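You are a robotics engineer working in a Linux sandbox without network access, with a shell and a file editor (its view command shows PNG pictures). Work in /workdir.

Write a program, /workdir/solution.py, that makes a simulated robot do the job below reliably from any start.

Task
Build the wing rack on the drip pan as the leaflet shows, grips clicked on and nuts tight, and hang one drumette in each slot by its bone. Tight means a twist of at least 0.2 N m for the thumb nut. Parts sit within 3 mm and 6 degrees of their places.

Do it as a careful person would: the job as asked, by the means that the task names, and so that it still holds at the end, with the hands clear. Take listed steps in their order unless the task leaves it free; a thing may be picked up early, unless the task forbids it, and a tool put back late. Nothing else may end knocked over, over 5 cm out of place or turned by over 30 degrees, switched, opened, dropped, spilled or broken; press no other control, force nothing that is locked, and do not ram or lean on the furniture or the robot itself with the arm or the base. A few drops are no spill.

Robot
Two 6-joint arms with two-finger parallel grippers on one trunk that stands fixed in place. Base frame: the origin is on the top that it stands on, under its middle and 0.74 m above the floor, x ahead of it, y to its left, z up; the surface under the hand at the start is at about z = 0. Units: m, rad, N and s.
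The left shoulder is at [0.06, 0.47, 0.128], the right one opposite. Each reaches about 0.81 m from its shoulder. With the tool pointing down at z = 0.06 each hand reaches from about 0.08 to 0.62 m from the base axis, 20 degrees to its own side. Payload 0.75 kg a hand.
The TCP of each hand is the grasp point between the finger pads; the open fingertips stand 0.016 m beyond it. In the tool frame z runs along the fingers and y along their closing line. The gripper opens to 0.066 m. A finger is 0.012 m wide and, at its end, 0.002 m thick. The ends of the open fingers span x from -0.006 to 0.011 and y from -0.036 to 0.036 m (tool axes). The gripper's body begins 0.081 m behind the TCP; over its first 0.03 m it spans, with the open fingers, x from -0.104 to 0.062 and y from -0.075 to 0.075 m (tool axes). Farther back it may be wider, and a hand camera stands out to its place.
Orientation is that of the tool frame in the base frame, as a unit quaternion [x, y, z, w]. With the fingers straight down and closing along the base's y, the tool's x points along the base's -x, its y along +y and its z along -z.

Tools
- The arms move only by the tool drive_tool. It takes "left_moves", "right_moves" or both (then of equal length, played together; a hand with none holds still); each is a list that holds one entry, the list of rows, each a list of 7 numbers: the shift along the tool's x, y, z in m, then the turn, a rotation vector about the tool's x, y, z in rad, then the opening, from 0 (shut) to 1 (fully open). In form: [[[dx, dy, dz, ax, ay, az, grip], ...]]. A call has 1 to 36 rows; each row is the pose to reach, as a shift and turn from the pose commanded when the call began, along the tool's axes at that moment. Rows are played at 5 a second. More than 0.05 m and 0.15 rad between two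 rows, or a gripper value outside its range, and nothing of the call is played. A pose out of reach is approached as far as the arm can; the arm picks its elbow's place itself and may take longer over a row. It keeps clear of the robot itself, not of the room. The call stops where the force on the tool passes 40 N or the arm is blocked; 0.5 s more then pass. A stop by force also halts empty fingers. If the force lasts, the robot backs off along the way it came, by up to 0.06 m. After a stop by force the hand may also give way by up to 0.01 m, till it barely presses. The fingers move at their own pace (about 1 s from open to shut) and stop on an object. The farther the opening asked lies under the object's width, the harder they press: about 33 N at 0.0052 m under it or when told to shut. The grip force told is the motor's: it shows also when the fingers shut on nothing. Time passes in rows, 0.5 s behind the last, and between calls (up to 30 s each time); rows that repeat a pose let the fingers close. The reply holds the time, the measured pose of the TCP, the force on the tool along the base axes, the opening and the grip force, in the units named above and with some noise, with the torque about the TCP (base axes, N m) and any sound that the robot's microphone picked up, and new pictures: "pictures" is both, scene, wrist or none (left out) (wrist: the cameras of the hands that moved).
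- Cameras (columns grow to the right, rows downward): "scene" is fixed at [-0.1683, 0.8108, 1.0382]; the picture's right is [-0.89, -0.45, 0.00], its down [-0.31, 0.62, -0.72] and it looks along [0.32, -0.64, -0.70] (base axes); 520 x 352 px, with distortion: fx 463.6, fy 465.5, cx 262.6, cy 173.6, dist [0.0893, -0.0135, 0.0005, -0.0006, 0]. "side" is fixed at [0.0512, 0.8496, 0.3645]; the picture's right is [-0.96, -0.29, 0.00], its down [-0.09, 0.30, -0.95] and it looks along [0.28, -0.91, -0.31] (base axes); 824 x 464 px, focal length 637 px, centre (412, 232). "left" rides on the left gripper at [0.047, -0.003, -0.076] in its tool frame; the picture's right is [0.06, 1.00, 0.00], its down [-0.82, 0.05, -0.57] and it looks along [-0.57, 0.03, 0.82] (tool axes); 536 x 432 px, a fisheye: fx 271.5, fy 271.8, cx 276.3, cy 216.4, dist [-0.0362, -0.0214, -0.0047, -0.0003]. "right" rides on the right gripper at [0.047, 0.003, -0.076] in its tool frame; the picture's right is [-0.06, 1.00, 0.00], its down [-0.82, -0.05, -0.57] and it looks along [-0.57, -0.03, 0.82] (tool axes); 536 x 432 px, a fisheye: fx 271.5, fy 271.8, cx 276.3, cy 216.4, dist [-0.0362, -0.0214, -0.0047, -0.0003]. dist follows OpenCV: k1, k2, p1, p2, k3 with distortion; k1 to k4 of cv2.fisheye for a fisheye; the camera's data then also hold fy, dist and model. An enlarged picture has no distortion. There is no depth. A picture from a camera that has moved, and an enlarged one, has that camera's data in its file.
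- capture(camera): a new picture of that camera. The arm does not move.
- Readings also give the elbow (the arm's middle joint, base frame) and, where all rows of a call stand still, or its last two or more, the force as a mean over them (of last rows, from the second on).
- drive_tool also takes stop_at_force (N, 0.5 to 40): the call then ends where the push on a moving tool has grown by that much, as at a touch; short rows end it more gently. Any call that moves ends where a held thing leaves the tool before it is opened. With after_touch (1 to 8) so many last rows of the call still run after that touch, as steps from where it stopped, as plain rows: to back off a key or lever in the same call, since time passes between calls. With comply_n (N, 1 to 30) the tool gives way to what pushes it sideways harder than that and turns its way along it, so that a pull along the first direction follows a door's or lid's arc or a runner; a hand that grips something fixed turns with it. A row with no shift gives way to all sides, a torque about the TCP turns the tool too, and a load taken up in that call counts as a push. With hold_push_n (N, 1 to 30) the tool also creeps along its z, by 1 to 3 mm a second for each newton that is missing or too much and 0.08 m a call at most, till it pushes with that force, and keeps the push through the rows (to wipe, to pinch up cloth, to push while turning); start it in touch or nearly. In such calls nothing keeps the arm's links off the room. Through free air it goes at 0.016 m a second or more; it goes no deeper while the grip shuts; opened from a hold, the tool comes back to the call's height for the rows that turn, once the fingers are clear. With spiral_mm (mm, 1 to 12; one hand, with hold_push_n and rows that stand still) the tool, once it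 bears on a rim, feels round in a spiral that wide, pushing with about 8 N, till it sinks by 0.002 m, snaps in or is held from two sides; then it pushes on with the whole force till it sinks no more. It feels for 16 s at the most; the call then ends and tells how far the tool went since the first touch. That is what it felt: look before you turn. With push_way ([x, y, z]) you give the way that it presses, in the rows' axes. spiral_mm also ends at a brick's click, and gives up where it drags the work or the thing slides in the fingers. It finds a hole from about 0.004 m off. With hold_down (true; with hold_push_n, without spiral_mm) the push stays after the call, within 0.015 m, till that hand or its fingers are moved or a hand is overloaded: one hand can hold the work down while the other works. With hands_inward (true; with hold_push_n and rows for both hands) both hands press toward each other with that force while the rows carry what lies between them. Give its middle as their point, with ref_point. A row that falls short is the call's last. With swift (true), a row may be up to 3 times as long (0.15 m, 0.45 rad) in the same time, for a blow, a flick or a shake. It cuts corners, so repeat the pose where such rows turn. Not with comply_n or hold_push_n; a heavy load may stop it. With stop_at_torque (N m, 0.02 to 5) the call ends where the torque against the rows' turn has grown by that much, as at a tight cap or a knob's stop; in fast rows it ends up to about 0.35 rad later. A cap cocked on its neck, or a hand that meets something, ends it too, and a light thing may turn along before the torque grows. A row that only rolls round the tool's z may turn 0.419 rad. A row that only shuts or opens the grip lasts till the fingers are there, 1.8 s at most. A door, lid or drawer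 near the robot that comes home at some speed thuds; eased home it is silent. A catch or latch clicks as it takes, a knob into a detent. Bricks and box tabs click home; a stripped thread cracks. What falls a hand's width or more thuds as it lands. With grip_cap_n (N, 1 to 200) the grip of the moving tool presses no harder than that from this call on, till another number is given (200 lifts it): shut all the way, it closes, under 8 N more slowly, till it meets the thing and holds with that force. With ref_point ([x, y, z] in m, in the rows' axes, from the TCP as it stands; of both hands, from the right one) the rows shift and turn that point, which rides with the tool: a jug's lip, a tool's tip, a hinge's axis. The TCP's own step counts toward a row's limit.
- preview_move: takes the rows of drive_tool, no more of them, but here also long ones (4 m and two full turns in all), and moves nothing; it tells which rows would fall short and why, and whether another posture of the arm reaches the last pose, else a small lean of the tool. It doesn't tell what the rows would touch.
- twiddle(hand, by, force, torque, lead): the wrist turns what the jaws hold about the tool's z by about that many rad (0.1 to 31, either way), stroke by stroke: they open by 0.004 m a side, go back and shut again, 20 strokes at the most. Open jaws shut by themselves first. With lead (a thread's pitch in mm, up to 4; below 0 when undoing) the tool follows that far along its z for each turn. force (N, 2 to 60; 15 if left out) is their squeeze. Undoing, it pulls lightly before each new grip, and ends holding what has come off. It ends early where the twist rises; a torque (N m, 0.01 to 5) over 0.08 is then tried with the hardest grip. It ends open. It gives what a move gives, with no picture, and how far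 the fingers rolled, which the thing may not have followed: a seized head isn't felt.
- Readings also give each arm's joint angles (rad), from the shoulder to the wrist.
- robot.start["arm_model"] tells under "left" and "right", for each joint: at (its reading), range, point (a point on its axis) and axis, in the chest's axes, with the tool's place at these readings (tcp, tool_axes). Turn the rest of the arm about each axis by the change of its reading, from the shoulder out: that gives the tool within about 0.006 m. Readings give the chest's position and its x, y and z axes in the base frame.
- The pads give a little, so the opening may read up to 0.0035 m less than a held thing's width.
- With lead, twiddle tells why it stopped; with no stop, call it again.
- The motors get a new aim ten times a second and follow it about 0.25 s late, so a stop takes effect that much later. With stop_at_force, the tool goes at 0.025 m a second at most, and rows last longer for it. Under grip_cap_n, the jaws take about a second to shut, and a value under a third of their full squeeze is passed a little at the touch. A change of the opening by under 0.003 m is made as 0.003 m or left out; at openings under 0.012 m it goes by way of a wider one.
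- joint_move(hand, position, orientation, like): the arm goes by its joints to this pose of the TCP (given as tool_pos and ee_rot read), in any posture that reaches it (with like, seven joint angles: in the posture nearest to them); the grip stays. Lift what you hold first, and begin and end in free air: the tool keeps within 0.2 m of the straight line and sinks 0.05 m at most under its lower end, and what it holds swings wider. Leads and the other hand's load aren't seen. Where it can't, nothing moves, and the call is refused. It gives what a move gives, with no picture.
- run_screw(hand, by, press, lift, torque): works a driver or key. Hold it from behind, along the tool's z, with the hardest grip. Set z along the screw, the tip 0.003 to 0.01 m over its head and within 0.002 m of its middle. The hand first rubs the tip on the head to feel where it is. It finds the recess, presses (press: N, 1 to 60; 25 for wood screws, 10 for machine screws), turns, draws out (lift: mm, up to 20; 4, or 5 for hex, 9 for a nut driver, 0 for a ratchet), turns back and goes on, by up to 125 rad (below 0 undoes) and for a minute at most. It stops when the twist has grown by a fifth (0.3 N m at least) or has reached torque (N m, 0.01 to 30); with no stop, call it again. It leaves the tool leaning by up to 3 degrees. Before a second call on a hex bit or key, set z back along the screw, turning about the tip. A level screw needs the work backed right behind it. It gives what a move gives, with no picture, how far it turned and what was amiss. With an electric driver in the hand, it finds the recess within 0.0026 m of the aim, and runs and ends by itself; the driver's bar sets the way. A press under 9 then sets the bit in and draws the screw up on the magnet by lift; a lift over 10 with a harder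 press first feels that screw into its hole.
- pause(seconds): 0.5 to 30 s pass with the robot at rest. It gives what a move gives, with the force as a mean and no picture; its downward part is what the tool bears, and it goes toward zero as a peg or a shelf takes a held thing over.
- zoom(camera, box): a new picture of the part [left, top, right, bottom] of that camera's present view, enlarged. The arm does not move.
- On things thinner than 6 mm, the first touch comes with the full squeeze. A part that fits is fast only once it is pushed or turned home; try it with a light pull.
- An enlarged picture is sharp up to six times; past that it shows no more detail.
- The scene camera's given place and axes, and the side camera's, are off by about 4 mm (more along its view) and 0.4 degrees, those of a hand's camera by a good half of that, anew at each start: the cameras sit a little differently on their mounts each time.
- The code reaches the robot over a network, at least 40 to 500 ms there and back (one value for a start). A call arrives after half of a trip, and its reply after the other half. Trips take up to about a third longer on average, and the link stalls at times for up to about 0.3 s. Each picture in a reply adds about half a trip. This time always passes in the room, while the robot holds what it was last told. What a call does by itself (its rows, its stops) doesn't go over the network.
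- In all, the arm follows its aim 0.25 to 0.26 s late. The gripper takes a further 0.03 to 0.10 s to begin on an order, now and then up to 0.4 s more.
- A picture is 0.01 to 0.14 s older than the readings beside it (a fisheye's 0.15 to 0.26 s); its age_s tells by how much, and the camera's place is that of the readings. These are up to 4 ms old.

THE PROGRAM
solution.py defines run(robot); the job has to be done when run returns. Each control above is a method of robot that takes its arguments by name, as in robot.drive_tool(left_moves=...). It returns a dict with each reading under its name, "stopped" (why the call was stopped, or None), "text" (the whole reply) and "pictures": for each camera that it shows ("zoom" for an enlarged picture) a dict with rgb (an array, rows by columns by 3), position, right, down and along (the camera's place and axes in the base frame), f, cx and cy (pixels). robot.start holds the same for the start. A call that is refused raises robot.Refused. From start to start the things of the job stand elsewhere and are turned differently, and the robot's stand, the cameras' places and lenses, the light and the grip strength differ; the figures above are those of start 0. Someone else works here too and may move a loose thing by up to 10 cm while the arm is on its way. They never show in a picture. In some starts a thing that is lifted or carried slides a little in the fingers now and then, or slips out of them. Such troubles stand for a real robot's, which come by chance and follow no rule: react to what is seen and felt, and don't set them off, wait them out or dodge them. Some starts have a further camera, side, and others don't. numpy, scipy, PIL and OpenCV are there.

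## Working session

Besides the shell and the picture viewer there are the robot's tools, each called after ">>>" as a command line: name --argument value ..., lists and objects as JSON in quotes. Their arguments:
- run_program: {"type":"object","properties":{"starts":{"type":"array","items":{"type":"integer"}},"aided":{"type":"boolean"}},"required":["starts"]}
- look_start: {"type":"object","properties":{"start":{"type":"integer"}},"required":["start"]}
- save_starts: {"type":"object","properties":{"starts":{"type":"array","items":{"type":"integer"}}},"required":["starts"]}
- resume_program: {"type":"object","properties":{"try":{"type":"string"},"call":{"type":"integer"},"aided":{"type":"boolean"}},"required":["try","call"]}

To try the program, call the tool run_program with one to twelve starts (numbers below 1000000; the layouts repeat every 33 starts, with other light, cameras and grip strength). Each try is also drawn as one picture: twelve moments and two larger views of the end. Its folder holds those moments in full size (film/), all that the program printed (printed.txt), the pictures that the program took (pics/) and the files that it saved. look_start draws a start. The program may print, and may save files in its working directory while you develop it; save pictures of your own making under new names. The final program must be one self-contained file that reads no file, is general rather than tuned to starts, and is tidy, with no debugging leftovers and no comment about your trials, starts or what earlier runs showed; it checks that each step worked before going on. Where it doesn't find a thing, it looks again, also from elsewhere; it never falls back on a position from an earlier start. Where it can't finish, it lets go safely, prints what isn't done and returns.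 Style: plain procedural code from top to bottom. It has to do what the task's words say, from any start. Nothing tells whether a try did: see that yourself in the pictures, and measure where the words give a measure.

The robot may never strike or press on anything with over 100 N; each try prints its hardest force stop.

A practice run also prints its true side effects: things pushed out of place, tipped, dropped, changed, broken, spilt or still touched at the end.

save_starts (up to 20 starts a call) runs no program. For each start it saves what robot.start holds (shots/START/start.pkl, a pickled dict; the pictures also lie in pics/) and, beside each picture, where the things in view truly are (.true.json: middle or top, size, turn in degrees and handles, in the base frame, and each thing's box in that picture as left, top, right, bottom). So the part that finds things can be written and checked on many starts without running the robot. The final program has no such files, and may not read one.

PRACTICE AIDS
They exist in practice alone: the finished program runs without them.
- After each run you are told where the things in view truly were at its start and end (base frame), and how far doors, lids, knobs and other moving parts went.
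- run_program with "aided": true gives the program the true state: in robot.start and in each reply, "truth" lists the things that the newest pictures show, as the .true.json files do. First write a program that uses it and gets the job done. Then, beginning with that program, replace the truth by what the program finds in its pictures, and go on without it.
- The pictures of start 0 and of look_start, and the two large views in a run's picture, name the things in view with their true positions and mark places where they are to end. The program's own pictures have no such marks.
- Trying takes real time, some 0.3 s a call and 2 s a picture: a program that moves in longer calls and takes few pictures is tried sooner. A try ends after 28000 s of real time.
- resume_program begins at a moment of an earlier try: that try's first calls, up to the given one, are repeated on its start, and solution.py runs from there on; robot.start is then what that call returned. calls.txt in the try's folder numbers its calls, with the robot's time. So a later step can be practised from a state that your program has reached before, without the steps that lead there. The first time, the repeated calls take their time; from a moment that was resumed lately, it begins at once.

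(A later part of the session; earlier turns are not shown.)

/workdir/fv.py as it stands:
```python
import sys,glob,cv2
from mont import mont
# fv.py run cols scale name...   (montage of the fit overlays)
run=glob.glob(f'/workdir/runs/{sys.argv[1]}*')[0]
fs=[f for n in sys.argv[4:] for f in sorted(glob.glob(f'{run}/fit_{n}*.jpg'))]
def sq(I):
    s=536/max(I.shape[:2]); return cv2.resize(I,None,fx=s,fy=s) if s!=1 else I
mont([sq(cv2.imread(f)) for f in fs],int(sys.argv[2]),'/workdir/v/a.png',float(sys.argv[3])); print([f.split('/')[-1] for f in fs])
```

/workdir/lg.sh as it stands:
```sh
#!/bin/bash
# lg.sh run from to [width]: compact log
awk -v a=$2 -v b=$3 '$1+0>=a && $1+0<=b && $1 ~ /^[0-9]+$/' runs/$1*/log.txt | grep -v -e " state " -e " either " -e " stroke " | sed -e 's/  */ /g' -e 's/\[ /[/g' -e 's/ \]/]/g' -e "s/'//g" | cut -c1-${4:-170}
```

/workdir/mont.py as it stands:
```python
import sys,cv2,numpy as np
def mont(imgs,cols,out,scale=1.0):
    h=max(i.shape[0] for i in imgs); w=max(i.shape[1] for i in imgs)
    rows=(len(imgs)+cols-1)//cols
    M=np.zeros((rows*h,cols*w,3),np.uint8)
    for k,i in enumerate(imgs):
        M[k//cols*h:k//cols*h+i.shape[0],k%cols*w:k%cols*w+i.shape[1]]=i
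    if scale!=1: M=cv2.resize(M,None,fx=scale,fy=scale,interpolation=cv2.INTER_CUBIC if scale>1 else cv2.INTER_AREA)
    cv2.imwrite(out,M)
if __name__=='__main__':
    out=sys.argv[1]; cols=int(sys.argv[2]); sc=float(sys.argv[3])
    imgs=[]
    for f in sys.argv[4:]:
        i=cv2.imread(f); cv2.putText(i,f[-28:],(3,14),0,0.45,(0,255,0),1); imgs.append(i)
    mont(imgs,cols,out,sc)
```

>>> run_program --starts '[194,195,196,197,219,220,221,223,224,226]'

```text
start 194: the program ran to its end; ended at 1553 s after 854 calls; force stops 0; side effects: none; picture: runs/041_start194/film.png
truly, at the start (base frame, m): drip pan middle [0.273, 0.06, 0.019], turned -90.0 degrees; steam cup middle [-0.018, -0.248, 0.014], turned -164.0 degrees; rack post middle [0.298, -0.13, 0.07], turned -85.0 degrees; rack post middle [0.386, -0.123, 0.07], turned -85.0 degrees; slotted rack plate middle [0.244, 0.268, 0.03], turned -87.0 degrees; glazed drumette middle [0.223, 0.463, 0.047], turned 89.0 degrees; glazed drumette middle [0.221, 0.401, 0.047], turned 156.0 degrees; glazed drumette middle [0.288, 0.461, 0.047], turned -137.0 degrees; glazed drumette middle [0.288, 0.399, 0.047], turned -70.0 degrees; glazed drumette middle [0.355, 0.46, 0.047], turned -3.0 degrees; glazed drumette middle [0.354, 0.399, 0.047], turned 64.0 degrees; glazed drumette middle [0.239, -0.274, 0.047], turned 90.0 degrees; glazed drumette middle [0.206, -0.328, 0.047], turned 157.0 degrees; glazed drumette middle [0.295, -0.309, 0.047], turned -136.0 degrees; glazed drumette middle [0.263, -0.363, 0.047], turned -69.0 degrees; glazed drumette middle [0.352, -0.343, 0.047], turned -2.0 degrees
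truly, at the end (base frame, m): drip pan middle [0.25, 0.06, 0.019], turned -92.0 degrees; steam cup middle [0.251, 0.061, 0.018], turned 167.0 degrees; rack post middle [0.115, 0.065, 0.066], turned -93.0 degrees; rack post middle [0.386, 0.056, 0.066], turned -94.0 degrees; slotted rack plate middle [0.25, 0.061, 0.121], turned -92.0 degrees; glazed drumette middle [0.146, 0.094, 0.088], turned -63.0 degrees; glazed drumette middle [0.231, 0.091, 0.088], turned 61.0 degrees; glazed drumette middle [0.273, 0.089, 0.088], turned 117.0 degrees; glazed drumette middle [0.356, 0.087, 0.088], turned -121.0 degrees; glazed drumette middle [0.189, 0.091, 0.088], turned -116.0 degrees; glazed drumette middle [0.315, 0.089, 0.088], turned -4.0 degrees; glazed drumette middle [0.312, 0.031, 0.088], turned 85.0 degrees; glazed drumette middle [0.144, 0.035, 0.088], turned 144.0 degrees; glazed drumette middle [0.354, 0.028, 0.088], turned -122.0 degrees; glazed drumette middle [0.228, 0.032, 0.088], turned -35.0 degrees; glazed drumette middle [0.27, 0.032, 0.088], turned 62.0 degrees
The rack is built and all twelve drumettes hang.

start 195: the program ran to its end; ended at 1732 s after 1011 calls; force stops 0; side effects: none; picture: runs/041_start195/film.png
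truly, at the start (base frame, m): drip pan middle [0.365, -0.028, 0.019], turned -89.0 degrees; steam cup middle [0.47, -0.518, 0.014], turned -148.0 degrees; rack post middle [0.417, -0.22, 0.07], turned -88.0 degrees; rack post middle [0.505, -0.216, 0.07], turned -88.0 degrees; slotted rack plate middle [0.371, 0.182, 0.03], turned -90.0 degrees; glazed drumette middle [0.246, 0.369, 0.047], turned 100.0 degrees; glazed drumette middle [0.256, 0.307, 0.047], turned 167.0 degrees; glazed drumette middle [0.311, 0.379, 0.047], turned -126.0 degrees; glazed drumette middle [0.322, 0.318, 0.047], turned -59.0 degrees; glazed drumette middle [0.377, 0.391, 0.047], turned 8.0 degrees; glazed drumette middle [0.387, 0.33, 0.047], turned 75.0 degrees; glazed drumette middle [0.272, -0.359, 0.047], turned 121.0 degrees; glazed drumette middle [0.271, -0.421, 0.047], turned -172.0 degrees; glazed drumette middle [0.338, -0.36, 0.047], turned -105.0 degrees; glazed drumette middle [0.338, -0.421, 0.047], turned -38.0 degrees; glazed drumette middle [0.404, -0.359, 0.047], turned 29.0 degrees
truly, at the end (base frame, m): drip pan middle [0.256, -0.051, 0.019], turned -92.0 degrees; steam cup middle [0.257, -0.051, 0.018], turned -87.0 degrees; rack post middle [0.392, -0.055, 0.066], turned -3.0 degrees; rack post middle [0.121, -0.047, 0.066], turned -3.0 degrees; slotted rack plate middle [0.257, -0.05, 0.121], turned -92.0 degrees; glazed drumette middle [0.279, -0.02, 0.088], turned 87.0 degrees; glazed drumette middle [0.195, -0.02, 0.088], turned 114.0 degrees; glazed drumette middle [0.236, -0.02, 0.088], turned 148.0 degrees; glazed drumette middle [0.364, -0.025, 0.088], turned -117.0 degrees; glazed drumette middle [0.154, -0.019, 0.088], turned -66.0 degrees;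 glazed drumette middle [0.322, -0.022, 0.088], turned 59.0 degrees; glazed drumette middle [0.32, -0.081, 0.088], turned 153.0 degrees; glazed drumette middle [0.277, -0.08, 0.088], turned -124.0 degrees; glazed drumette middle [0.236, -0.079, 0.088], turned -39.0 degrees; glazed drumette middle [0.151, -0.076, 0.088], turned 38.0 degrees; glazed drumette middle [0.361, -0.081, 0.088], turned 56.0 degrees
Trouble: the post does not go into its place
The rack is built and all twelve drumettes hang.

start 196: the program ran to its end; ended at 1687 s after 931 calls; force stops 0; side effects: none; picture: runs/041_start196/film.png
truly, at the start (base frame, m): drip pan middle [0.343, 0.059, 0.019], turned -89.0 degrees; steam cup middle [0.493, -0.327, 0.014], turned 34.0 degrees; rack post middle [0.413, -0.135, 0.07], turned -90.0 degrees; rack post middle [0.501, -0.135, 0.07], turned -90.0 degrees; slotted rack plate middle [0.3, 0.268, 0.03], turned -90.0 degrees; glazed drumette middle [0.373, 0.458, 0.047], turned 95.0 degrees; glazed drumette middle [0.378, 0.396, 0.047], turned 162.0 degrees; glazed drumette middle [0.438, 0.463, 0.047], turned -131.0 degrees; glazed drumette middle [0.444, 0.401, 0.047], turned -64.0 degrees; glazed drumette middle [0.505, 0.47, 0.047], turned 3.0 degrees; glazed drumette middle [0.51, 0.408, 0.047], turned 70.0 degrees; glazed drumette middle [0.227, -0.293, 0.047], turned 134.0 degrees; glazed drumette middle [0.241, -0.354, 0.047], turned -159.0 degrees; glazed drumette middle [0.292, -0.279, 0.047], turned -92.0 degrees; glazed drumette middle [0.307, -0.339, 0.047], turned -25.0 degrees; glazed drumette middle [0.357, -0.263, 0.047], turned 42.0 degrees
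truly, at the end (base frame, m): drip pan middle [0.253, 0.048, 0.019], turned -92.0 degrees; steam cup middle [0.254, 0.048, 0.018], turned 93.0 degrees; rack post middle [0.117, 0.054, 0.066], turned -93.0 degrees; rack post middle [0.388, 0.043, 0.066], turned -2.0 degrees; slotted rack plate middle [0.253, 0.047, 0.121], turned -92.0 degrees; glazed drumette middle [0.275, 0.075, 0.088], turned 1.0 degrees; glazed drumette middle [0.149, 0.081, 0.088], turned 60.0 degrees; glazed drumette middle [0.232, 0.077, 0.088], turned 148.0 degrees; glazed drumette middle [0.36, 0.071, 0.088], turned -124.0 degrees; glazed drumette middle [0.191, 0.078, 0.088], turned -91.0 degrees; glazed drumette middle [0.317, 0.073, 0.088], turned -4.0 degrees; glazed drumette middle [0.148, 0.022, 0.088], turned 147.0 degrees; glazed drumette middle [0.19, 0.021, 0.088], turned -121.0 degrees; glazed drumette middle [0.357, 0.013, 0.088], turned -63.0 degrees; glazed drumette middle [0.233, 0.02, 0.088], turned 26.0 degrees; glazed drumette middle [0.316, 0.015, 0.088], turned 87.0 degrees
The rack is built and all twelve drumettes hang.

start 197: the program ran to its end; ended at 1355 s after 814 calls; force stops 0; side effects: none; picture: runs/041_start197/film.png
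truly, at the start (base frame, m): drip pan middle [0.357, -0.031, 0.019], turned -90.0 degrees; steam cup middle [0.065, -0.158, 0.014], turned -7.0 degrees; rack post middle [0.408, -0.23, 0.07], turned -88.0 degrees; rack post middle [0.496, -0.227, 0.07], turned -88.0 degrees; slotted rack plate middle [0.36, 0.163, 0.03], turned -95.0 degrees; glazed drumette middle [0.232, 0.358, 0.047], turned 106.0 degrees; glazed drumette middle [0.249, 0.298, 0.047], turned 173.0 degrees; glazed drumette middle [0.296, 0.376, 0.047], turned -120.0 degrees; glazed drumette middle [0.314, 0.316, 0.047], turned -53.0 degrees; glazed drumette middle [0.36, 0.395, 0.047], turned 14.0 degrees; glazed drumette middle [0.377, 0.336, 0.047], turned 81.0 degrees; glazed drumette middle [0.233, -0.368, 0.047], turned 105.0 degrees; glazed drumette middle [0.215, -0.429, 0.047], turned 172.0 degrees; glazed drumette middle [0.296, -0.388, 0.047], turned -121.0 degrees; glazed drumette middle [0.28, -0.447, 0.047], turned -54.0 degrees; glazed drumette middle [0.36, -0.405, 0.047], turned 13.0 degrees
truly, at the end (base frame, m): drip pan middle [0.243, -0.039, 0.019], turned -88.0 degrees; steam cup middle [0.243, -0.04, 0.018], turned -36.0 degrees; rack post middle [0.107, -0.043, 0.066], turned -90.0 degrees; rack post middle [0.378, -0.035, 0.066], turned 0.0 degrees; slotted rack plate middle [0.243, -0.038, 0.121], turned -88.0 degrees; glazed drumette middle [0.263, -0.007, 0.088], turned 64.0 degrees; glazed drumette middle [0.178, -0.01, 0.088], turned 118.0 degrees; glazed drumette middle [0.22, -0.009, 0.088], turned -179.0 degrees; glazed drumette middle [0.346, -0.004, 0.088], turned -83.0 degrees; glazed drumette middle [0.136, -0.014, 0.088], turned -89.0 degrees; glazed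 drumette middle [0.306, -0.008, 0.088], turned 44.0 degrees; glazed drumette middle [0.349, -0.063, 0.088], turned 161.0 degrees; glazed drumette middle [0.14, -0.071, 0.088], turned -140.0 degrees; glazed drumette middle [0.308, -0.066, 0.088], turned -92.0 degrees; glazed drumette middle [0.224, -0.067, 0.088], turned 64.0 degrees; glazed drumette middle [0.266, -0.066, 0.088], turned 92.0 degrees
The rack is built and all twelve drumettes hang.

start 219: the program ran to its end; ended at 1507 s after 886 calls; force stops 0; side effects: none; picture: runs/041_start219/film.png
truly, at the start (base frame, m): drip pan middle [0.359, 0.067, 0.019], turned -90.0 degrees; steam cup middle [0.336, -0.435, 0.014], turned 117.0 degrees; rack post middle [0.345, -0.125, 0.07], turned -90.0 degrees; rack post middle [0.433, -0.125, 0.07], turned -90.0 degrees; slotted rack plate middle [0.297, 0.26, 0.03], turned -93.0 degrees; glazed drumette middle [0.242, 0.46, 0.047], turned 103.0 degrees; glazed drumette middle [0.256, 0.399, 0.047], turned 170.0 degrees; glazed drumette middle [0.307, 0.473, 0.047], turned -123.0 degrees; glazed drumette middle [0.321, 0.413, 0.047], turned -56.0 degrees; glazed drumette middle [0.372, 0.488, 0.047], turned 11.0 degrees; glazed drumette middle [0.385, 0.428, 0.047], turned 78.0 degrees; glazed drumette middle [0.262, -0.256, 0.047], turned 124.0 degrees; glazed drumette middle [0.265, -0.318, 0.047], turned -169.0 degrees; glazed drumette middle [0.328, -0.254, 0.047], turned -102.0 degrees; glazed drumette middle [0.332, -0.315, 0.047], turned -35.0 degrees; glazed drumette middle [0.395, -0.25, 0.047], turned 32.0 degrees
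truly, at the end (base frame, m): drip pan middle [0.234, 0.057, 0.019], turned -95.0 degrees; steam cup middle [0.235, 0.057, 0.018], turned -157.0 degrees; rack post middle [0.099, 0.07, 0.066], turned -97.0 degrees; rack post middle [0.369, 0.044, 0.066], turned -97.0 degrees; slotted rack plate middle [0.235, 0.058, 0.121], turned -95.0 degrees; glazed drumette middle [0.26, 0.085, 0.088], turned -4.0 degrees; glazed drumette middle [0.131, 0.097, 0.088], turned 111.0 degrees; glazed drumette middle [0.216, 0.089, 0.088], turned 141.0 degrees; glazed drumette middle [0.341, 0.076, 0.088], turned -120.0 degrees; glazed drumette middle [0.174, 0.092, 0.088], turned -92.0 degrees; glazed drumette middle [0.3, 0.08, 0.088], turned -38.0 degrees; glazed drumette middle [0.126, 0.039, 0.088], turned -177.0 degrees; glazed drumette middle [0.253, 0.026, 0.088], turned -123.0 degrees; glazed drumette middle [0.337, 0.019, 0.088], turned -67.0 degrees; glazed drumette middle [0.213, 0.031, 0.088], turned 4.0 degrees; glazed drumette middle [0.295, 0.024, 0.088], turned 110.0 degrees
The rack is built and all twelve drumettes hang.

start 220: the program ran to its end; ended at 1646 s after 994 calls; force stops 0; side effects: none; picture: runs/041_start220/film.png
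truly, at the start (base frame, m): drip pan middle [0.275, 0.048, 0.019], turned -90.0 degrees; steam cup middle [0.209, -0.45, 0.014], turned 69.0 degrees; rack post middle [0.363, -0.135, 0.07], turned -90.0 degrees; rack post middle [0.451, -0.135, 0.07], turned -90.0 degrees; slotted rack plate middle [0.271, 0.253, 0.03], turned -84.0 degrees; glazed drumette middle [0.333, 0.455, 0.047], turned 86.0 degrees; glazed drumette middle [0.328, 0.393, 0.047], turned 153.0 degrees; glazed drumette middle [0.398, 0.449, 0.047], turned -140.0 degrees; glazed drumette middle [0.394, 0.387, 0.047], turned -73.0 degrees; glazed drumette middle [0.465, 0.444, 0.047], turned -6.0 degrees; glazed drumette middle [0.46, 0.383, 0.047], turned 61.0 degrees; glazed drumette middle [0.216, -0.264, 0.047], turned 123.0 degrees; glazed drumette middle [0.217, -0.327, 0.047], turned -170.0 degrees; glazed drumette middle [0.282, -0.263, 0.047], turned -103.0 degrees; glazed drumette middle [0.284, -0.325, 0.047], turned -36.0 degrees; glazed drumette middle [0.348, -0.26, 0.047], turned 31.0 degrees
truly, at the end (base frame, m): drip pan middle [0.25, 0.049, 0.019], turned -91.0 degrees; steam cup middle [0.25, 0.048, 0.018], turned -170.0 degrees; rack post middle [0.115, 0.052, 0.066], turned -93.0 degrees; rack post middle [0.386, 0.045, 0.066], turned -2.0 degrees; slotted rack plate middle [0.25, 0.049, 0.121], turned -91.0 degrees; glazed drumette middle [0.273, 0.077, 0.088], turned -29.0 degrees; glazed drumette middle [0.356, 0.077, 0.088], turned 89.0 degrees; glazed drumette middle [0.23, 0.08, 0.088], turned 114.0 degrees; glazed drumette middle [0.146, 0.08, 0.088], turned -179.0 degrees; glazed drumette middle [0.189, 0.08, 0.088], turned -87.0 degrees; glazed drumette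 middle [0.314, 0.077, 0.088], turned -4.0 degrees; glazed drumette middle [0.312, 0.02, 0.088], turned 117.0 degrees; glazed drumette middle [0.144, 0.022, 0.088], turned -120.0 degrees; glazed drumette middle [0.353, 0.018, 0.088], turned -95.0 degrees; glazed drumette middle [0.269, 0.019, 0.088], turned -24.0 degrees; glazed drumette middle [0.227, 0.022, 0.088], turned 88.0 degrees
Trouble: the nut does not show between the fingers
Trouble: the nut does not show between the fingers
Trouble: the nut does not show between the fingers
The rack is built and all twelve drumettes hang.

start 221: the program ran to its end; ended at 1712 s after 847 calls; force stops 0; side effects: none; picture: runs/041_start221/film.png
truly, at the start (base frame, m): drip pan middle [0.35, -0.074, 0.019], turned -90.0 degrees; steam cup middle [0.177, -0.571, 0.014], turned 148.0 degrees; rack post middle [0.388, -0.272, 0.07], turned -87.0 degrees; rack post middle [0.475, -0.267, 0.07], turned -87.0 degrees; slotted rack plate middle [0.372, 0.124, 0.03], turned -91.0 degrees; glazed drumette middle [0.348, 0.311, 0.047], turned 86.0 degrees; glazed drumette middle [0.343, 0.249, 0.047], turned 153.0 degrees; glazed drumette middle [0.414, 0.306, 0.047], turned -140.0 degrees; glazed drumette middle [0.41, 0.244, 0.047], turned -73.0 degrees; glazed drumette middle [0.48, 0.301, 0.047], turned -6.0 degrees; glazed drumette middle [0.476, 0.24, 0.047], turned 61.0 degrees; glazed drumette middle [0.286, -0.396, 0.047], turned 122.0 degrees; glazed drumette middle [0.286, -0.459, 0.047], turned -171.0 degrees; glazed drumette middle [0.352, -0.397, 0.047], turned -104.0 degrees; glazed drumette middle [0.353, -0.459, 0.047], turned -37.0 degrees; glazed drumette middle [0.419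, -0.395, 0.047], turned 30.0 degrees
truly, at the end (base frame, m): drip pan middle [0.244, -0.065, 0.019], turned -88.0 degrees; steam cup middle [0.244, -0.066, 0.018], turned 91.0 degrees; rack post middle [0.108, -0.069, 0.066], turned 1.0 degrees; rack post middle [0.38, -0.061, 0.066], turned 0.0 degrees; slotted rack plate middle [0.243, -0.065, 0.121], turned -88.0 degrees; glazed drumette middle [0.264, -0.034, 0.088], turned 91.0 degrees; glazed drumette middle [0.136, -0.038, 0.088], turned 89.0 degrees; glazed drumette middle [0.221, -0.035, 0.088], turned -178.0 degrees; glazed drumette middle [0.347, -0.033, 0.088], turned -116.0 degrees; glazed drumette middle [0.18, -0.037, 0.088], turned -61.0 degrees; glazed drumette middle [0.306, -0.033, 0.088], turned 61.0 degrees; glazed drumette middle [0.307, -0.092, 0.088], turned -176.0 degrees; glazed drumette middle [0.264, -0.094, 0.088], turned -89.0 degrees; glazed drumette middle [0.348, -0.092, 0.088], turned -31.0 degrees; glazed drumette middle [0.222, -0.094, 0.088], turned 65.0 degrees; glazed drumette middle [0.138, -0.097, 0.088], turned 118.0 degrees
The rack is built and all twelve drumettes hang.

start 223: the program ran to its end; ended at 1372 s after 860 calls; force stops 0; side effects: none; picture: runs/041_start223/film.png
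truly, at the start (base frame, m): drip pan middle [0.37, -0.032, 0.019], turned -90.0 degrees; steam cup middle [0.159, -0.185, 0.014], turned -128.0 degrees; rack post middle [0.417, -0.231, 0.07], turned -89.0 degrees; rack post middle [0.505, -0.229, 0.07], turned -89.0 degrees; slotted rack plate middle [0.356, 0.15, 0.03], turned -91.0 degrees; glazed drumette middle [0.175, 0.358, 0.047], turned 82.0 degrees; glazed drumette middle [0.165, 0.296, 0.047], turned 149.0 degrees; glazed drumette middle [0.239, 0.348, 0.047], turned -144.0 degrees; glazed drumette middle [0.231, 0.286, 0.047], turned -77.0 degrees; glazed drumette middle [0.306, 0.339, 0.047], turned -10.0 degrees; glazed drumette middle [0.297, 0.278, 0.047], turned 57.0 degrees; glazed drumette middle [0.276, -0.416, 0.047], turned 129.0 degrees; glazed drumette middle [0.284, -0.478, 0.047], turned -164.0 degrees; glazed drumette middle [0.342, -0.408, 0.047], turned -97.0 degrees; glazed drumette middle [0.351, -0.469, 0.047], turned -30.0 degrees; glazed drumette middle [0.408, -0.398, 0.047], turned 37.0 degrees
truly, at the end (base frame, m): drip pan middle [0.258, -0.047, 0.019], turned -86.0 degrees; steam cup middle [0.258, -0.047, 0.018], turned -125.0 degrees; rack post middle [0.122, -0.056, 0.066], turned 2.0 degrees; rack post middle [0.394, -0.038, 0.066], turned 2.0 degrees; slotted rack plate middle [0.257, -0.046, 0.121], turned -86.0 degrees; glazed drumette middle [0.15, -0.024, 0.088], turned -31.0 degrees; glazed drumette middle [0.193, -0.022, 0.088], turned -114.0 degrees; glazed drumette middle [0.234, -0.019, 0.088], turned 153.0 degrees; glazed drumette middle [0.317, -0.014, 0.088], turned -87.0 degrees; glazed drumette middle [0.277, -0.015, 0.088], turned -58.0 degrees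; glazed drumette middle [0.361, -0.01, 0.088], turned 44.0 degrees; glazed drumette middle [0.322, -0.071, 0.088], turned -137.0 degrees; glazed drumette middle [0.239, -0.077, 0.088], turned -90.0 degrees; glazed drumette middle [0.156, -0.081, 0.088], turned 15.0 degrees; glazed drumette middle [0.281, -0.073, 0.088], turned 36.0 degrees; glazed drumette middle [0.363, -0.068, 0.088], turned 155.0 degrees
The rack is built and all twelve drumettes hang.

start 224: the program ran to its end; ended at 1429 s after 918 calls; force stops 0; side effects: none; picture: runs/041_start224/film.png
truly, at the start (base frame, m): drip pan middle [0.345, 0.074, 0.019], turned -89.0 degrees; steam cup middle [0.128, -0.006, 0.014], turned -38.0 degrees; rack post middle [0.413, -0.135, 0.07], turned -90.0 degrees; rack post middle [0.501, -0.135, 0.07], turned -90.0 degrees; slotted rack plate middle [0.373, 0.255, 0.03], turned -90.0 degrees; glazed drumette middle [0.223, 0.473, 0.047], turned 81.0 degrees; glazed drumette middle [0.213, 0.411, 0.047], turned 148.0 degrees; glazed drumette middle [0.287, 0.462, 0.047], turned -145.0 degrees; glazed drumette middle [0.278, 0.4, 0.047], turned -78.0 degrees; glazed drumette middle [0.354, 0.452, 0.047], turned -11.0 degrees; glazed drumette middle [0.344, 0.391, 0.047], turned 56.0 degrees; glazed drumette middle [0.255, -0.276, 0.047], turned 126.0 degrees; glazed drumette middle [0.261, -0.338, 0.047], turned -167.0 degrees; glazed drumette middle [0.321, -0.271, 0.047], turned -100.0 degrees; glazed drumette middle [0.327, -0.333, 0.047], turned -33.0 degrees; glazed drumette middle [0.387, -0.264, 0.047], turned 34.0 degrees
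truly, at the end (base frame, m): drip pan middle [0.229, 0.073, 0.019], turned -95.0 degrees; steam cup middle [0.23, 0.073, 0.018], turned -13.0 degrees; rack post middle [0.094, 0.085, 0.066], turned -6.0 degrees; rack post middle [0.365, 0.062, 0.066], turned -7.0 degrees; slotted rack plate middle [0.229, 0.074, 0.121], turned -95.0 degrees; glazed drumette middle [0.212, 0.106, 0.088], turned 24.0 degrees; glazed drumette middle [0.127, 0.114, 0.088], turned 112.0 degrees; glazed drumette middle [0.253, 0.102, 0.088], turned 145.0 degrees; glazed drumette middle [0.337, 0.094, 0.088], turned -155.0 degrees; glazed drumette middle [0.17, 0.108, 0.088], turned -91.0 degrees; glazed drumette middle [0.294, 0.098, 0.088], turned -35.0 degrees; glazed drumette middle [0.123, 0.054, 0.088], turned -150.0 degrees; glazed drumette middle [0.249, 0.043, 0.088], turned -125.0 degrees; glazed drumette middle [0.333, 0.037, 0.088], turned -96.0 degrees; glazed drumette middle [0.206, 0.048, 0.088], turned 27.0 degrees; glazed drumette middle [0.29, 0.041, 0.088], turned 56.0 degrees
Trouble: a grip is not where it was
The rack is built and all twelve drumettes hang.

start 226: the program ran to its end; ended at 1846 s after 904 calls; force stops 0; side effects: none; picture: runs/041_start226/film.png
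truly, at the start (base frame, m): drip pan middle [0.373, 0.06, 0.019], turned -90.0 degrees; steam cup middle [0.16, 0.109, 0.014], turned -6.0 degrees; rack post middle [0.413, -0.135, 0.07], turned -90.0 degrees; rack post middle [0.501, -0.135, 0.07], turned -90.0 degrees; slotted rack plate middle [0.342, 0.263, 0.03], turned -92.0 degrees; glazed drumette middle [0.268, 0.481, 0.047], turned 76.0 degrees; glazed drumette middle [0.252, 0.421, 0.047], turned 143.0 degrees; glazed drumette middle [0.332, 0.464, 0.047], turned -150.0 degrees; glazed drumette middle [0.317, 0.404, 0.047], turned -83.0 degrees; glazed drumette middle [0.397, 0.448, 0.047], turned -16.0 degrees; glazed drumette middle [0.381, 0.388, 0.047], turned 51.0 degrees; glazed drumette middle [0.225, -0.312, 0.047], turned 135.0 degrees; glazed drumette middle [0.239, -0.373, 0.047], turned -158.0 degrees; glazed drumette middle [0.29, -0.297, 0.047], turned -91.0 degrees; glazed drumette middle [0.305, -0.357, 0.047], turned -24.0 degrees; glazed drumette middle [0.354, -0.281, 0.047], turned 43.0 degrees
truly, at the end (base frame, m): drip pan middle [0.246, 0.053, 0.019], turned -94.0 degrees; steam cup middle [0.246, 0.053, 0.018], turned -8.0 degrees; rack post middle [0.11, 0.061, 0.066], turned -5.0 degrees; rack post middle [0.381, 0.044, 0.066], turned -5.0 degrees; slotted rack plate middle [0.247, 0.053, 0.121], turned -93.0 degrees; glazed drumette middle [0.186, 0.086, 0.088], turned 25.0 degrees; glazed drumette middle [0.145, 0.09, 0.088], turned 60.0 degrees; glazed drumette middle [0.226, 0.084, 0.088], turned 168.0 degrees; glazed drumette middle [0.312, 0.079, 0.088], turned -131.0 degrees; glazed drumette middle [0.27, 0.081, 0.088], turned -93.0 degrees; glazed drumette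 middle [0.353, 0.076, 0.088], turned -36.0 degrees; glazed drumette middle [0.138, 0.03, 0.088], turned -174.0 degrees; glazed drumette middle [0.18, 0.027, 0.088], turned -122.0 degrees; glazed drumette middle [0.307, 0.02, 0.088], turned -37.0 degrees; glazed drumette middle [0.223, 0.026, 0.088], turned 28.0 degrees; glazed drumette middle [0.35, 0.019, 0.088], turned 58.0 degrees
The rack is built and all twelve drumettes hang.
```

```bash
cd /workdir; python sm.py 041 | cut -c1-700; n=$(grep "STEP nut 1" runs/041_start220/log.txt | awk '{print $1}'); grep -n "TROUBLE" runs/041_start220/log.txt runs/041_start195/log.txt runs/041_start224/log.txt
```

```text
194(L29) F33 grip1:t1e1S grip2:t2e1S cup:t1e1 pan:t1 post1:t1e1 post2:t1e1 plate:t1e1 nut1:t3e1 tw[29 33 31 11 22 30 34 16 13 23] nut2:t4e1 tw[30 33 39 43]  | last max [1.8 1.4 2.1] real 2291
195(L30) F28 grip1:t1e1S grip2:t2e1S cup:t1e3 pan:t2 post1:t2e8 !the post does not go into its place post2:t1e1 plate:t1e2J nut1:t3e1 tw[26 35 42] nut2:t5e1 tw[26 35 26 16 21 18  0  5  9  1|35 37]  | last max [2.3 1.6 2.3] real 2520
196(L31) F24 grip1:t1e1S grip2:t2e1S cup:t1e2 pan:t1 post1:t1e1 post2:t1e2 plate:t1e1 nut1:t3e1 tw[28 36 30 26 14 22 24 21 -4  0] nut2:t6e1 tw[20 11 18 24 28 26  5 17 20 26|28 28 22  8 14 21 20 13  5 14]  | last max [1.8 1.4 2.4] real 2464
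197(L32) F22 grip1:t1e1S grip2:t2e1S cup:t1e1 pan:t1 post1:t1e1 post2:t1e1 plate:t1e1 nut1:t3e1 tw[20 19 16 18 27 31 31 32 18 24] nut2:t3e1 tw[11 16 21 30 34 31 31 28 11 18]  | last max [1.7 2.  1.8] real 2133
219(L21) F29 grip1:t1e1S grip2:t2e1S cup:t1e4 pan:t1 post1:t1e1J post2:t1e1 plate:t1e1 nut1:t3e1 tw[12 25 36 31 38] nut2:t4e1 tw[34 37 43]  | last max [1.6 0.9 2.5] real 2258
220(L22) F33 grip1:t1e1S grip2:t2e1JS cup:t1e1R pan:t1 post1:t1e1 post2:t1e1 plate:t1e1 nut1:t5e1 tw[27 24  7 10 21 -1  5 -2 11 19|30 36 32 11 20 28 33  5 13 23] nut2:t7e1RRR tw[34 37 42] !the nut does not show between the fingers!the nut does not show between the fingers!the nut does not show between the fingers  | last max [1.9 1.3 2.4] real 2492
221(L23) F23 grip1:t1e1S grip2:t1e1S cup:t1e1 pan:t1 post1:t1e1 post2:t1e1 plate:t1e1 nut1:t3e1 tw[26 29 31 29 25 27 25 37 46] nut2:t4e1 tw[25  7 22 23 31 29 37 24 23 11]  | last max [2.1 2.2 2.2] real 2381
223(L25) F21 grip1:t1e1S grip2:t2e1S cup:t1e1 pan:t1 post1:t1e1 post2:t1e1 plate:t1e1 nut1:t5e1 tw[16 11 20 31 25 21 12 21 22 19|21 17 12 21 34 32 27 22 29 24] nut2:t3e1 tw[13 14 12 24 23 32 26 28 21 15]  | last max [1.4 2.2 2.2] real 2158
224(L26) F32 grip1:t1e1SR !a grip is not where it was grip2:t2e1S cup:t1e1 pan:t1 post1:t1e1 post2:t1e1 plate:t1e1 nut1:t4e1 tw[38 44] nut2:t6e1 tw[26 33 25 19 14 12  9 12 15  8|42 26 30 37]  | last max [1.4 0.7 2.3] real 2235
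226(L28) F34 grip1:t1e1S grip2:t2e1S cup:t1e1 pan:t1 post1:t1e1J post2:t1e1J plate:t1e1 nut1:t3e1 tw[29 34 38 41] nut2:t4e1 tw[19 26 32 34 39 45]  | last max [1.1 1.3 2.6] real 2610
runs/041_start220/log.txt:278: 491  875.5 TROUBLE the nut does not show between the fingers
runs/041_start220/log.txt:292: 511  905.5 TROUBLE the nut does not show between the fingers
runs/041_start220/log.txt:306: 532  945.8 TROUBLE the nut does not show between the fingers
runs/041_start195/log.txt:178: 280  515.6 TROUBLE the post does not go into its place
runs/041_start224/log.txt:69:  72  158.4 TROUBLE a grip is not where it was
```

```bash
cd /workdir; ./lg.sh 041_start220 476 560 190 | head -60; ./lg.sh 041_start195 215 310 170 | grep -v " best " | head -60
```

```text
 478 851.9 low 114.81 [0.1, -0.6, -0.6]
 481 855.9 plan nut left cost 0.71 open 42.00 tool [-0. -0.1 -10.] [0. -0. -10.] from [152.7 49.5 114.9] to [136. 0. 114.]
 484 863.7 best nut 0 of 2 first 0.47 22 top [(0, 0.47, 22), (1, 0.49, 19)]
 484 863.7 fit 090_98 nut 0.47 d[-0. 0.9 -0.7] r[0. -0.3 -3.2] 
 487 868.4 take nut miss [-0.6 0.7 1.1] width 25.20 force 32.70 moved [0.3 -0.8 -1.6]
 491 875.5 fit 092_99 plate 0.54 d[0.8 1.6 -0.] r[-0.4 -0.3 0.2] 
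 491 875.5 best nut 0 of 2 first 0.59 40 top [(0, 0.59, 40), (1, 0.58, 35)]
 491 875.5 fit 092_100 nut 0.59 d[0. 0. 0.] r[0. 0. 0.] post 0.25 d[0. 0. 0.] r[0. 0. 0.] plate 0.58 d[0. 0. 0.] r[0. 0. 0.] REJECTED
 491 875.5 TROUBLE the nut does not show between the fingers
 493 879.6 put away nut 6.30 [339. 46.5 133.8] tool [0. -0.1 -10.]
 495 882.8 best nut 0 of 2 first 0.60 25 top [(0, 0.6, 25), (1, 0.59, 22)]
 495 882.8 fit 093_101 nut 0.59 d[-0.5 -0. 0.1] r[-0.1 -0.1 -0.] 
 495 882.8 put away nut 6.26 [338.8 46.9 133.9] tool [0. -0. -10.]
 499 888.8 low 113.92 [-2.0, 3.7, 0.5]
 502 892.7 plan nut left cost 0.74 open 42.00 tool [0. 0. -10.] [0. -0. -10.] from [338.3 49.1 113.9] to [136. 0. 114.]
 504 895.8 best nut 0 of 2 first 0.51 25 top [(0, 0.51, 25), (1, 0.51, 21)]
 504 895.8 fit 094_102 nut 0.51 d[0.7 0.1 1.] r[-0.1 -0.2 -0.8] 
 507 900.5 take nut miss [0.4 0.3 0.9] width 25.20 force 33.00 moved [-0.5 -0.1 -1.1]
 511 905.5 fit 096_103 plate 0.59 d[0.2 -0.2 -0.] r[-0.1 -0.1 -0.2] 
 511 905.5 best nut 0 of 2 first 0.58 40 top [(0, 0.58, 40), (1, 0.58, 35)]
 511 905.5 fit 096_104 nut 0.58 d[0. 0. 0.] r[0. 0. 0.] post 0.23 d[0. 0. 0.] r[0. 0. 0.] plate 0.59 d[0. 0. 0.] r[0. 0. 0.] REJECTED
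 511 905.5 TROUBLE the nut does not show between the fingers
 513 909.6 put away nut 6.21 [338.7 46.8 134.] tool [0. -0. -10.]
 515 912.7 best nut 0 of 2 first 0.60 25 top [(0, 0.6, 25), (1, 0.6, 22)]
 515 912.7 fit 097_105 nut 0.60 d[-0.7 -0.1 0.4] r[0.2 -0.6 0.] 
 515 912.7 put away nut 6.09 [454.8 305.3 20.] tool [-0. 0.1 -10.]
 520 923.8 low -0.70 [0.6, -0.6, 3.5]
 523 927.7 plan nut left cost 1.13 open 42.00 tool [-0. -0. -10.] [0. -0. -10.] from [454.2 305.7 -0.7] to [136. 0. 114.]
 525 934.3 best nut 0 of 2 first 0.53 27 top [(0, 0.53, 27), (1, 0.51, 21)]
 525 934.3 fit 098_106 nut 0.53 d[-0.5 0.4 0.8] r[-0. 0. -1.5] 
 528 939.1 take nut miss [-0.5 0.1 -0.3] width 25.20 force 32.70 moved [0.2 0.2 -0.5]
 532 945.8 fit 100_107 plate 0.62 d[-0.2 -0.1 -0.1] r[0. 0.1 0.1] 
 532 945.8 best nut 0 of 2 first 0.57 39 top [(0, 0.57, 39), (1, 0.57, 34)]
 532 945.8 fit 100_108 nut 0.57 d[0. 0. 0.] r[0. 0. 0.] post 0.27 d[0. 0. 0.] r[0. 0. 0.] plate 0.62 d[0. 0. 0.] r[0. 0. 0.] REJECTED
 532 945.8 TROUBLE the nut does not show between the fingers
 534 949.9 put away nut 6.02 [154.5 53.4 134.9] tool [0. 0. -10.]
 536 955.4 best nut 0 of 2 first 0.57 23 top [(0, 0.57, 23), (1, 0.57, 20)]
 536 955.4 fit 101_109 nut 0.57 d[-0.4 -0. 0.] r[-0.1 -0.4 -0.] 
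 536 955.4 put away nut 6.02 [154.6 53.7 134.9] tool [-0. 0.1 -10.]
 540 961.1 low 113.07 [0.6, -0.4, 6.9]
 543 965.0 plan nut left cost 1.02 open 42.00 tool [0. -0. -10.] [0. -0. -10.] from [154.8 54. 113.1] to [136. 0. 114.]
 545 968.2 best nut 0 of 2 first 0.51 26 top [(0, 0.51, 26), (1, 0.51, 22)]
 545 968.2 fit 102_110 nut 0.51 d[0.9 0.6 1.2] r[-0.1 -0.2 -2.5] 
 548 972.9 take nut miss [0.3 -0.1 -0.3] width 25.20 force 32.40 moved [-0.5 0.2 -0.1]
 552 979.5 fit 104_111 plate 0.57 d[0.4 0.2 0.1] r[-0.1 -0.1 -0.1] 
 552 979.5 best nut 0 of 2 first 0.60 43 top [(0, 0.6, 43), (1, 0.6, 38)]
 552 979.5 fit 104_112 nut 0.60 d[-0.3 -0. 0.5] r[-0.3 -0.3 -0.] post 0.49 d[0.2 0.4 -0.3] r[-0.3 0.3 0.1] plate 0.60 d[-0.2 -0.3 0.1] r[0.1 -0.3 0.1] 
 555 984.8 enter nut miss [-0.1 -0.4 1.7] off [0.1 -0.2 8.4] depth 14.00 turn [-0.2 -0.2 0.4]
 556 985.7 sink [0.5 -0.8 7.3]
 557 986.7 home nut off [-1. -0.3 5.9] [-0.6, 0.1, -0.7]
 215 418.6 slide [4.5 2.7 0.] 0.38
 221 427.3 fit 053_71 pan 0.66 d[-0.3 0.7 -0.1] r[0. -0. 0.7] 
 221 427.3 STEP post 1
 221 427.3 plan post right cost 0.19 open 34.00 tool [1.8 0. -9.8] [0. 1.7 -9.8] from [412.5 -217.9 8.8] to [-136. 0. 4.]
 224 434.6 fit 054_72 post 0.46 d[0.6 0.6 0.2] r[0.4 -0.1 -0.1] 
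 228 441.9 take post miss [-0.6 -0.1 0.5] width 15.20 force 29.30 moved [0.5 -0.1 -0.8]
 232 451.1 fit 056_73 pan 0.66 d[0.7 1.8 -0.2] r[-0.1 0. -0.3] 
 232 451.1 fit 056_74 post 0.59 d[0.7 -0.5 0.3] r[0.7 1.3 0.6] pan 0.67 d[-0. 0.1 -0.1] r[-0. 0. 0.] 
 242 464.6 first [0.3 1.9 32.4]
 243 465.9 enter post miss [-0.5 0.7 -0.5] off [0.3 2.1 32.4] depth 34.00 turn [0.5 -0.1 -0.]
 246 470.6 first [0.5 2.5 32.5]
 247 471.8 enter post miss [0.3 0.5 1.8] off [0.4 2.9 32.5] depth 34.00 turn [0.8 0. -0.1]
 252 476.5 fit 058_75 pan 0.68 d[0.1 0.3 -0.1] r[-0. 0. 0.] 
 252 476.5 fit 058_76 post 0.61 d[0.9 0.2 0.] r[-0.1 0.6 0.3] pan 0.68 d[-0. 0. -0.1] r[-0. 0. 0.] 
 259 486.9 first [0.7 1.8 32.1]
 260 488.2 enter post miss [-0.2 -0. -1.] off [0.7 2.2 32.1] depth 34.00 turn [1. -0.2 0.1]
 264 493.9 first [1.3 2.2 32.2]
 265 495.3 enter post miss [-0.6 0. 1.1] off [1.3 2.4 32.2] depth 34.00 turn [0.7 -0.3 0.1]
 270 499.9 fit 060_77 pan 0.67 d[-0.1 0.2 -0.1] r[-0. 0. 0.] 
 270 499.9 fit 060_78 post 0.59 d[0.7 0.1 -0.2] r[-0. 0.4 0.4] pan 0.68 d[-0. 0. -0.] r[-0. 0. 0.] 
 272 504.5 first [0.2 0.7 32.2]
 273 505.8 enter post miss [0.4 -0.2 -0.2] off [0.3 0.9 32.2] depth 34.00 turn [0.4 -0.2 -0.]
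 277 511.5 first [-0. 2.2 32.3]
 278 512.8 enter post miss [-0. 0.2 0.2] off [0.1 2.6 32.3] depth 34.00 turn [0.7 -0.1 0.1]
 280 515.6 TROUBLE the post does not go into its place
 282 519.1 put away post 6.12 [156.3 -202.8 73.7] tool [1. 1.9 -9.8]
 284 524.2 fit 061_79 post 0.66 d[-2. -0.3 0.4] r[0. -0.9 -0.1] 
 284 524.2 put away post 6.10 [155.7 -203.4 73.7] tool [0.9 1.8 -9.8]
 288 530.4 low -1.46 [0.8, 0.5, 3.7]
 291 535.6 plan post right cost 0.14 open 34.00 tool [1.5 0.2 -9.9] [-0. 1.7 -9.9] from [498.1 -213.4 8.5] to [-136. 0. 4.]
 293 539.0 fit 062_80 post 0.42 d[1.2 -0.5 -1.4] r[-0.3 -0.2 -3.2] 
 298 547.3 take post miss [0.6 0.4 1.1] width 15.20 force 28.80 moved [-0.3 -0.3 -1.3]
 302 557.1 fit 064_81 pan 0.68 d[0. -0.2 -0.1] r[-0. 0. -0.1] 
 302 557.1 fit 064_82 post 0.56 d[0. -0. -0.] r[0. 0. 0.1] pan 0.68 d[-0. 0. -0.] r[-0. 0. 0.] 
 310 568.9 first [-0.4 0.7 32.4]
```

```bash
cd /workdir; python fv.py 041_start220 4 0.7 092_100 104_112
```

```text
['fit_092_100_091.jpg', 'fit_092_100_092.jpg', 'fit_104_112_103.jpg', 'fit_104_112_104.jpg']
```

View /workdir/v/a.png

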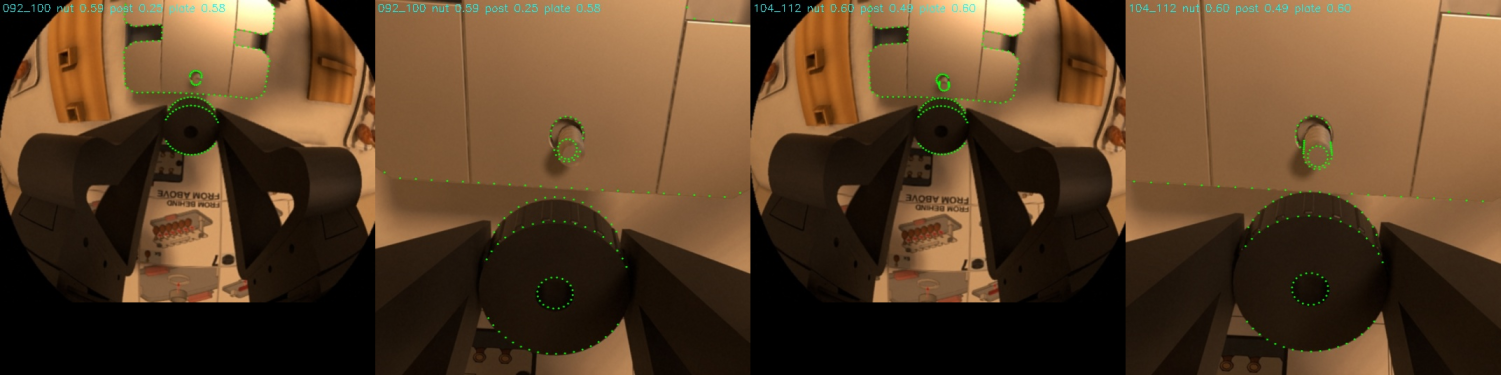

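```bash
cd /workdir; for r in runs/03[0-8]* runs/041*; do [ -f $r/log.txt ] || continue; if ! grep -q "injected" $r/log.txt; then echo -n "$(basename $r | sed 's/_start/:/')($(grep -c ' take ' $r/log.txt)) "; grep -h "TROUBLE\|thud" $r/log.txt | sed -e 's/  */ /g' | cut -d' ' -f2,4- | cut -c1-70 | head -4 | tr '\n' ';'; echo; fi; done | grep -v ") $"; ls runs | cut -c1-3 | uniq -c | tr '\n' ' '
```

```text
036:132(22) 734 TROUBLE a drumette is not where it was;
037:137(27) 604 TROUBLE a drumette is not where it was;
037:148(29) 180 TROUBLE a cup is not where it was;185 TROUBLE the right hand did not get to where it was sent;
038:174(0) 36 TROUBLE the pan is not to be seen;70 TROUBLE the pan is not to be seen;104 TROUBLE the pan is not to be seen;138 TROUBLE the pan is not to be seen;
038:175(27) 430 TROUBLE a nut is not where it was;
038:176(20) 206 TROUBLE a post is not where it was;236 TROUBLE the right hand did not get to where it was sent;241 TROUBLE a post is not where it was;244 TROUBLE the right hand did not get to where it was sent;
038:177(23) 626 * drive_tool stopped in row 17 (left hand): the held thing left th;626 TROUBLE the left hand was stopped: stopped in row 17 (left hand): ;735 TROUBLE a drumette is not where it was;748 TROUBLE no drumette can be taken hold of;
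038:179(28) 146 TROUBLE a grip is not where it was;
038:180(28) 251 TROUBLE the left hand was stopped: stopped in row 5 (left hand): t;
038:184(29) 148 TROUBLE a cup is not where it was;
041:195(30) 280 TROUBLE the post does not go into its place;
041:220(32) 491 TROUBLE the nut does not show between the fingers;511 TROUBLE the nut does not show between the fingers;532 TROUBLE the nut does not show between the fingers;
041:224(30) 72 TROUBLE a grip is not where it was;
      1 030       6 031      12 032       7 033       2 034       1 035       1 036      10 037      10 038       9 039       1 040      10 041       1 off 
```

```bash
cd /workdir; for x in "038_start177 626" "038_start180 251" "038_start175 430" "037_start137 604" "036_start132 734"; do set -- $x; echo "== $1"; awk -v t=$2 '$2+0>=t-16 && $2+0<=t+12' runs/$1/log.txt | grep -v -e " state " -e " best " | sed -e 's/  */ /g' | cut -c1-170; done; echo; grep -n "take\|left the tool\|slipped" runs/038_start176/log.txt | sed -e 's/  */ /g' | cut -c1-120 | tail -22
```

```text
== 038_start177
 297 620.2 fit 072_83 nut 0.41 d[-2.3 -0.4 2.5] r[ 0.2 -0. 0. ] 
 297 620.2 inspected nut [ 455.2 -113. 8.5] lean [ 0.2 -0. 0. ] low 8.50
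 297 620.2 plan nut right cost 1.93 open 42.00 tool [ 0.1 -0. -10. ] [ 0. 0. -10.] from [ 538.1 -232.2 0.1] to [-136. 0. 114.]
 299 629.9 fit 073_84 nut 0.54 d[-0.3 0.2 0.1] r[-0. 0.1 3.7] 
 303 637.1 take nut miss [ 0.8 -0.3 -0.7] width 25.20 force 23.10 moved [-0.7 -0.1 -0.2]
== 038_start180
 109 241.7 fit 036_56 grip 0.58 d[ 0.2 -0. -0.5] r[ 0.2 0. -0. ] 
 116 252.0 take grip miss [-0.1 -0.6 0.4] width 16.60 force 25.60 moved [-0.1 -0.6 -0.2]
 117 253.8 put away grip 4.83 [237.1 37.2 23.7] tool [ 1.6 -0.7 -9.8]
== 038_start175
 219 414.6 sink [1.6 1.7 7.4]
 220 415.6 sink [1.8 1.4 2.3]
 221 417.2 home post off [ 1.8 1.3 -0.4] [0.7, 4.2, 15.3]
 226 424.0 fit 053_72 pan 0.68 d[ 0.8 -0.1 -0.1] r[ 0. -0. 0.1] 
 227 424.0 fit 054_73 post 0.57 d[-0.5 1.7 -0.5] r[0.6 0.1 0.5] pan 0.62 d[-0.3 0.1 -0. ] r[-0. -0. -0.1] 
 227 424.0 seated post [-0.2 1.5 -0.4] lean [0.6 0.1 0.5]
 227 424.0 STEP post 2
 227 424.0 plan post right cost 1.83 open 34.00 tool [ 0.3 5. -8.6] [ 0.2 5. -8.7] from [ 432.1 -132.8 9.5] to [136. 0. 4.]
 229 428.2 fit 055_74 post 0.66 d[-0.9 0.3 0. ] r[ 0. -0. 1.7] 
 233 434.5 take post miss [0.1 0.4 0.5] width 14.90 force 33.30 moved [-0.3 -0.7 -1.1]
 237 441.8 fit 057_75 pan 0.64 d[-0.6 0.1 -0. ] r[ 0. -0.1 0.3] 
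 237 441.8 fit 057_76 post 0.55 d[-1.1 -1.1 1. ] r[ 0. -0.5 -0. ] pan 0.65 d[-0. 0. -0.] r[-0. -0. -0.] 
== 037_start137
 281 601.4 fit 072_83 nut 0.48 d[-1. 0.5 -3.5] r[ 0.3 0. -0. ] 
 281 601.4 inspected nut [ 491.2 -204.2 -1.5] lean [ 0.3 0. -0. ] low -1.51
 281 601.4 plan nut right cost 1.17 open 42.00 tool [ -0. 0.1 -10. ] [ -0. 0. -10.] from [ 374.4 -119.2 7.4] to [-136. 0. 114.]
 283 610.7 fit 073_84 nut 0.48 d[0.2 0.1 0.3] r[-0.1 -0.1 -1.3] 
== 036_start132
 392 726.4 stroke 1.40 [-0.1 -0.3 0.9] [ 0.5 -0.3 -1.1] 0.08 25.20
 395 736.0 * drive_tool stopped in row 18 (right hand): the torque grew by the amount asked; the commanded pose is now the measured one stopped in row 18 (right hand): th
 395 736.0 stroke 1.40 [-0.5 0.4 0.6] [0. 0. 0.] -0.21 24.60
 400 742.2 fit 045_28 plate 0.54 d[-0.8 -0.6 0.4] r[-0.2 -0. 0.2] 
 401 742.2 fit 046_29 nut 0.60 d[0.9 1.1 0.2] r[ 0. -0.4 -0. ] plate 0.54 d[0.3 0.2 0.2] r[-0.1 -0. -0. ] 
 401 742.2 seated nut [0.6 0.9 0. ] lean [ 0. -0.4 -0. ]

69: 75 159.0 take grip miss [-0.1 0.5 0.9] width 16.80 force 21.10 moved [-0.6 -1.2 -1.7]
86: 108 207.2 take grip miss [-0.4 -0. 0.2] width 16.80 force 21.10 moved [ 0.5 -0.7 -1. ]
104: 141 257.9 take cup miss [ 0.1 -0.4 -1.5] width 43.90 force 21.00 moved [-0. 0.8 2.1]
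121: 170 294.8 take pan miss [-0.3 -0.5 -1.2] width 55.40 force 20.40 moved [-0.1 0.6 0.7]
132: 184 318.3 take post miss [ 0.3 -0.6 -1.4] width 15.30 force 20.90 moved [-0.3 0.4 0.4]
148: 217 367.0 take post miss [-0.2 -0.2 0. ] width 15.30 force 20.80 moved [ 0.4 0. -0.4]
172: 243 445.3 * drive_tool None right hand out of reach, approached as far as the arm can: row 1 (row 1: the arm can't 
174: 246 448.6 * drive_tool None right hand out of reach, approached as far as the arm can: row 1 (row 1: the arm can't 
183: 262 479.6 take post miss [-0.2 -0.4 0.3] width 15.10 force 21.20 moved [-0.4 -0. -0.6]
195: 283 518.9 take post miss [-0.1 0.4 0.9] width 15.30 force 21.20 moved [ 0. -0.4 -1.1]
218: 321 573.6 take plate miss [0.4 0. 0.2] width 5.80 force 20.50 moved [-0.2 0.4 -0.1]
232: 350 619.4 take plate miss [ 0.5 0.7 -1.2] width 5.80 force 21.30 moved [-0.9 -0.5 0.5]
246: 378 663.0 take plate miss [ 0.1 0.4 -0.6] width 5.80 force 20.60 moved [-0.1 0.2 -0.4]
260: 413 714.8 take plate miss [ 0.8 0. -0.2] width 5.80 force 21.30 moved [-1.1 -0. 0.1]
274: 443 760.1 take plate miss [ 0.3 0.6 -0.1] width 5.80 force 21.00 moved [-0.9 -1. -0. ]
288: 473 806.6 take plate miss [ 0.8 0.3 -1.2] width 5.80 force 21.30 moved [-0.9 -0.1 0.6]
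289: 474 808.3 * drive_tool stopped in row 5 (left hand): the held thing left the tool; the commanded pose is now the me
290: 474 808.3 TROUBLE the left hand was stopped: stopped in row 5 (left hand): the held thing left the tool; the comman
295: 495 840.7 take plate miss [ 2.5 4.6 -0.3] width 5.80 force 20.80 moved [-2.4 -1.5 0.2]
309: 523 885.3 take plate miss [-0.3 0.7 -1.4] width 5.80 force 21.20 moved [ 0.2 -0.6 1.2]
323: 552 929.5 take plate miss [-0.1 -0.4 0.4] width 5.80 force 21.00 moved [ 0.6 0.2 -0.4]
337: 587 980.5 take plate miss [-0.2 -0.1 -0.1] width 5.80 force 21.50 moved [ 0.7 -0.1 0.2]
```

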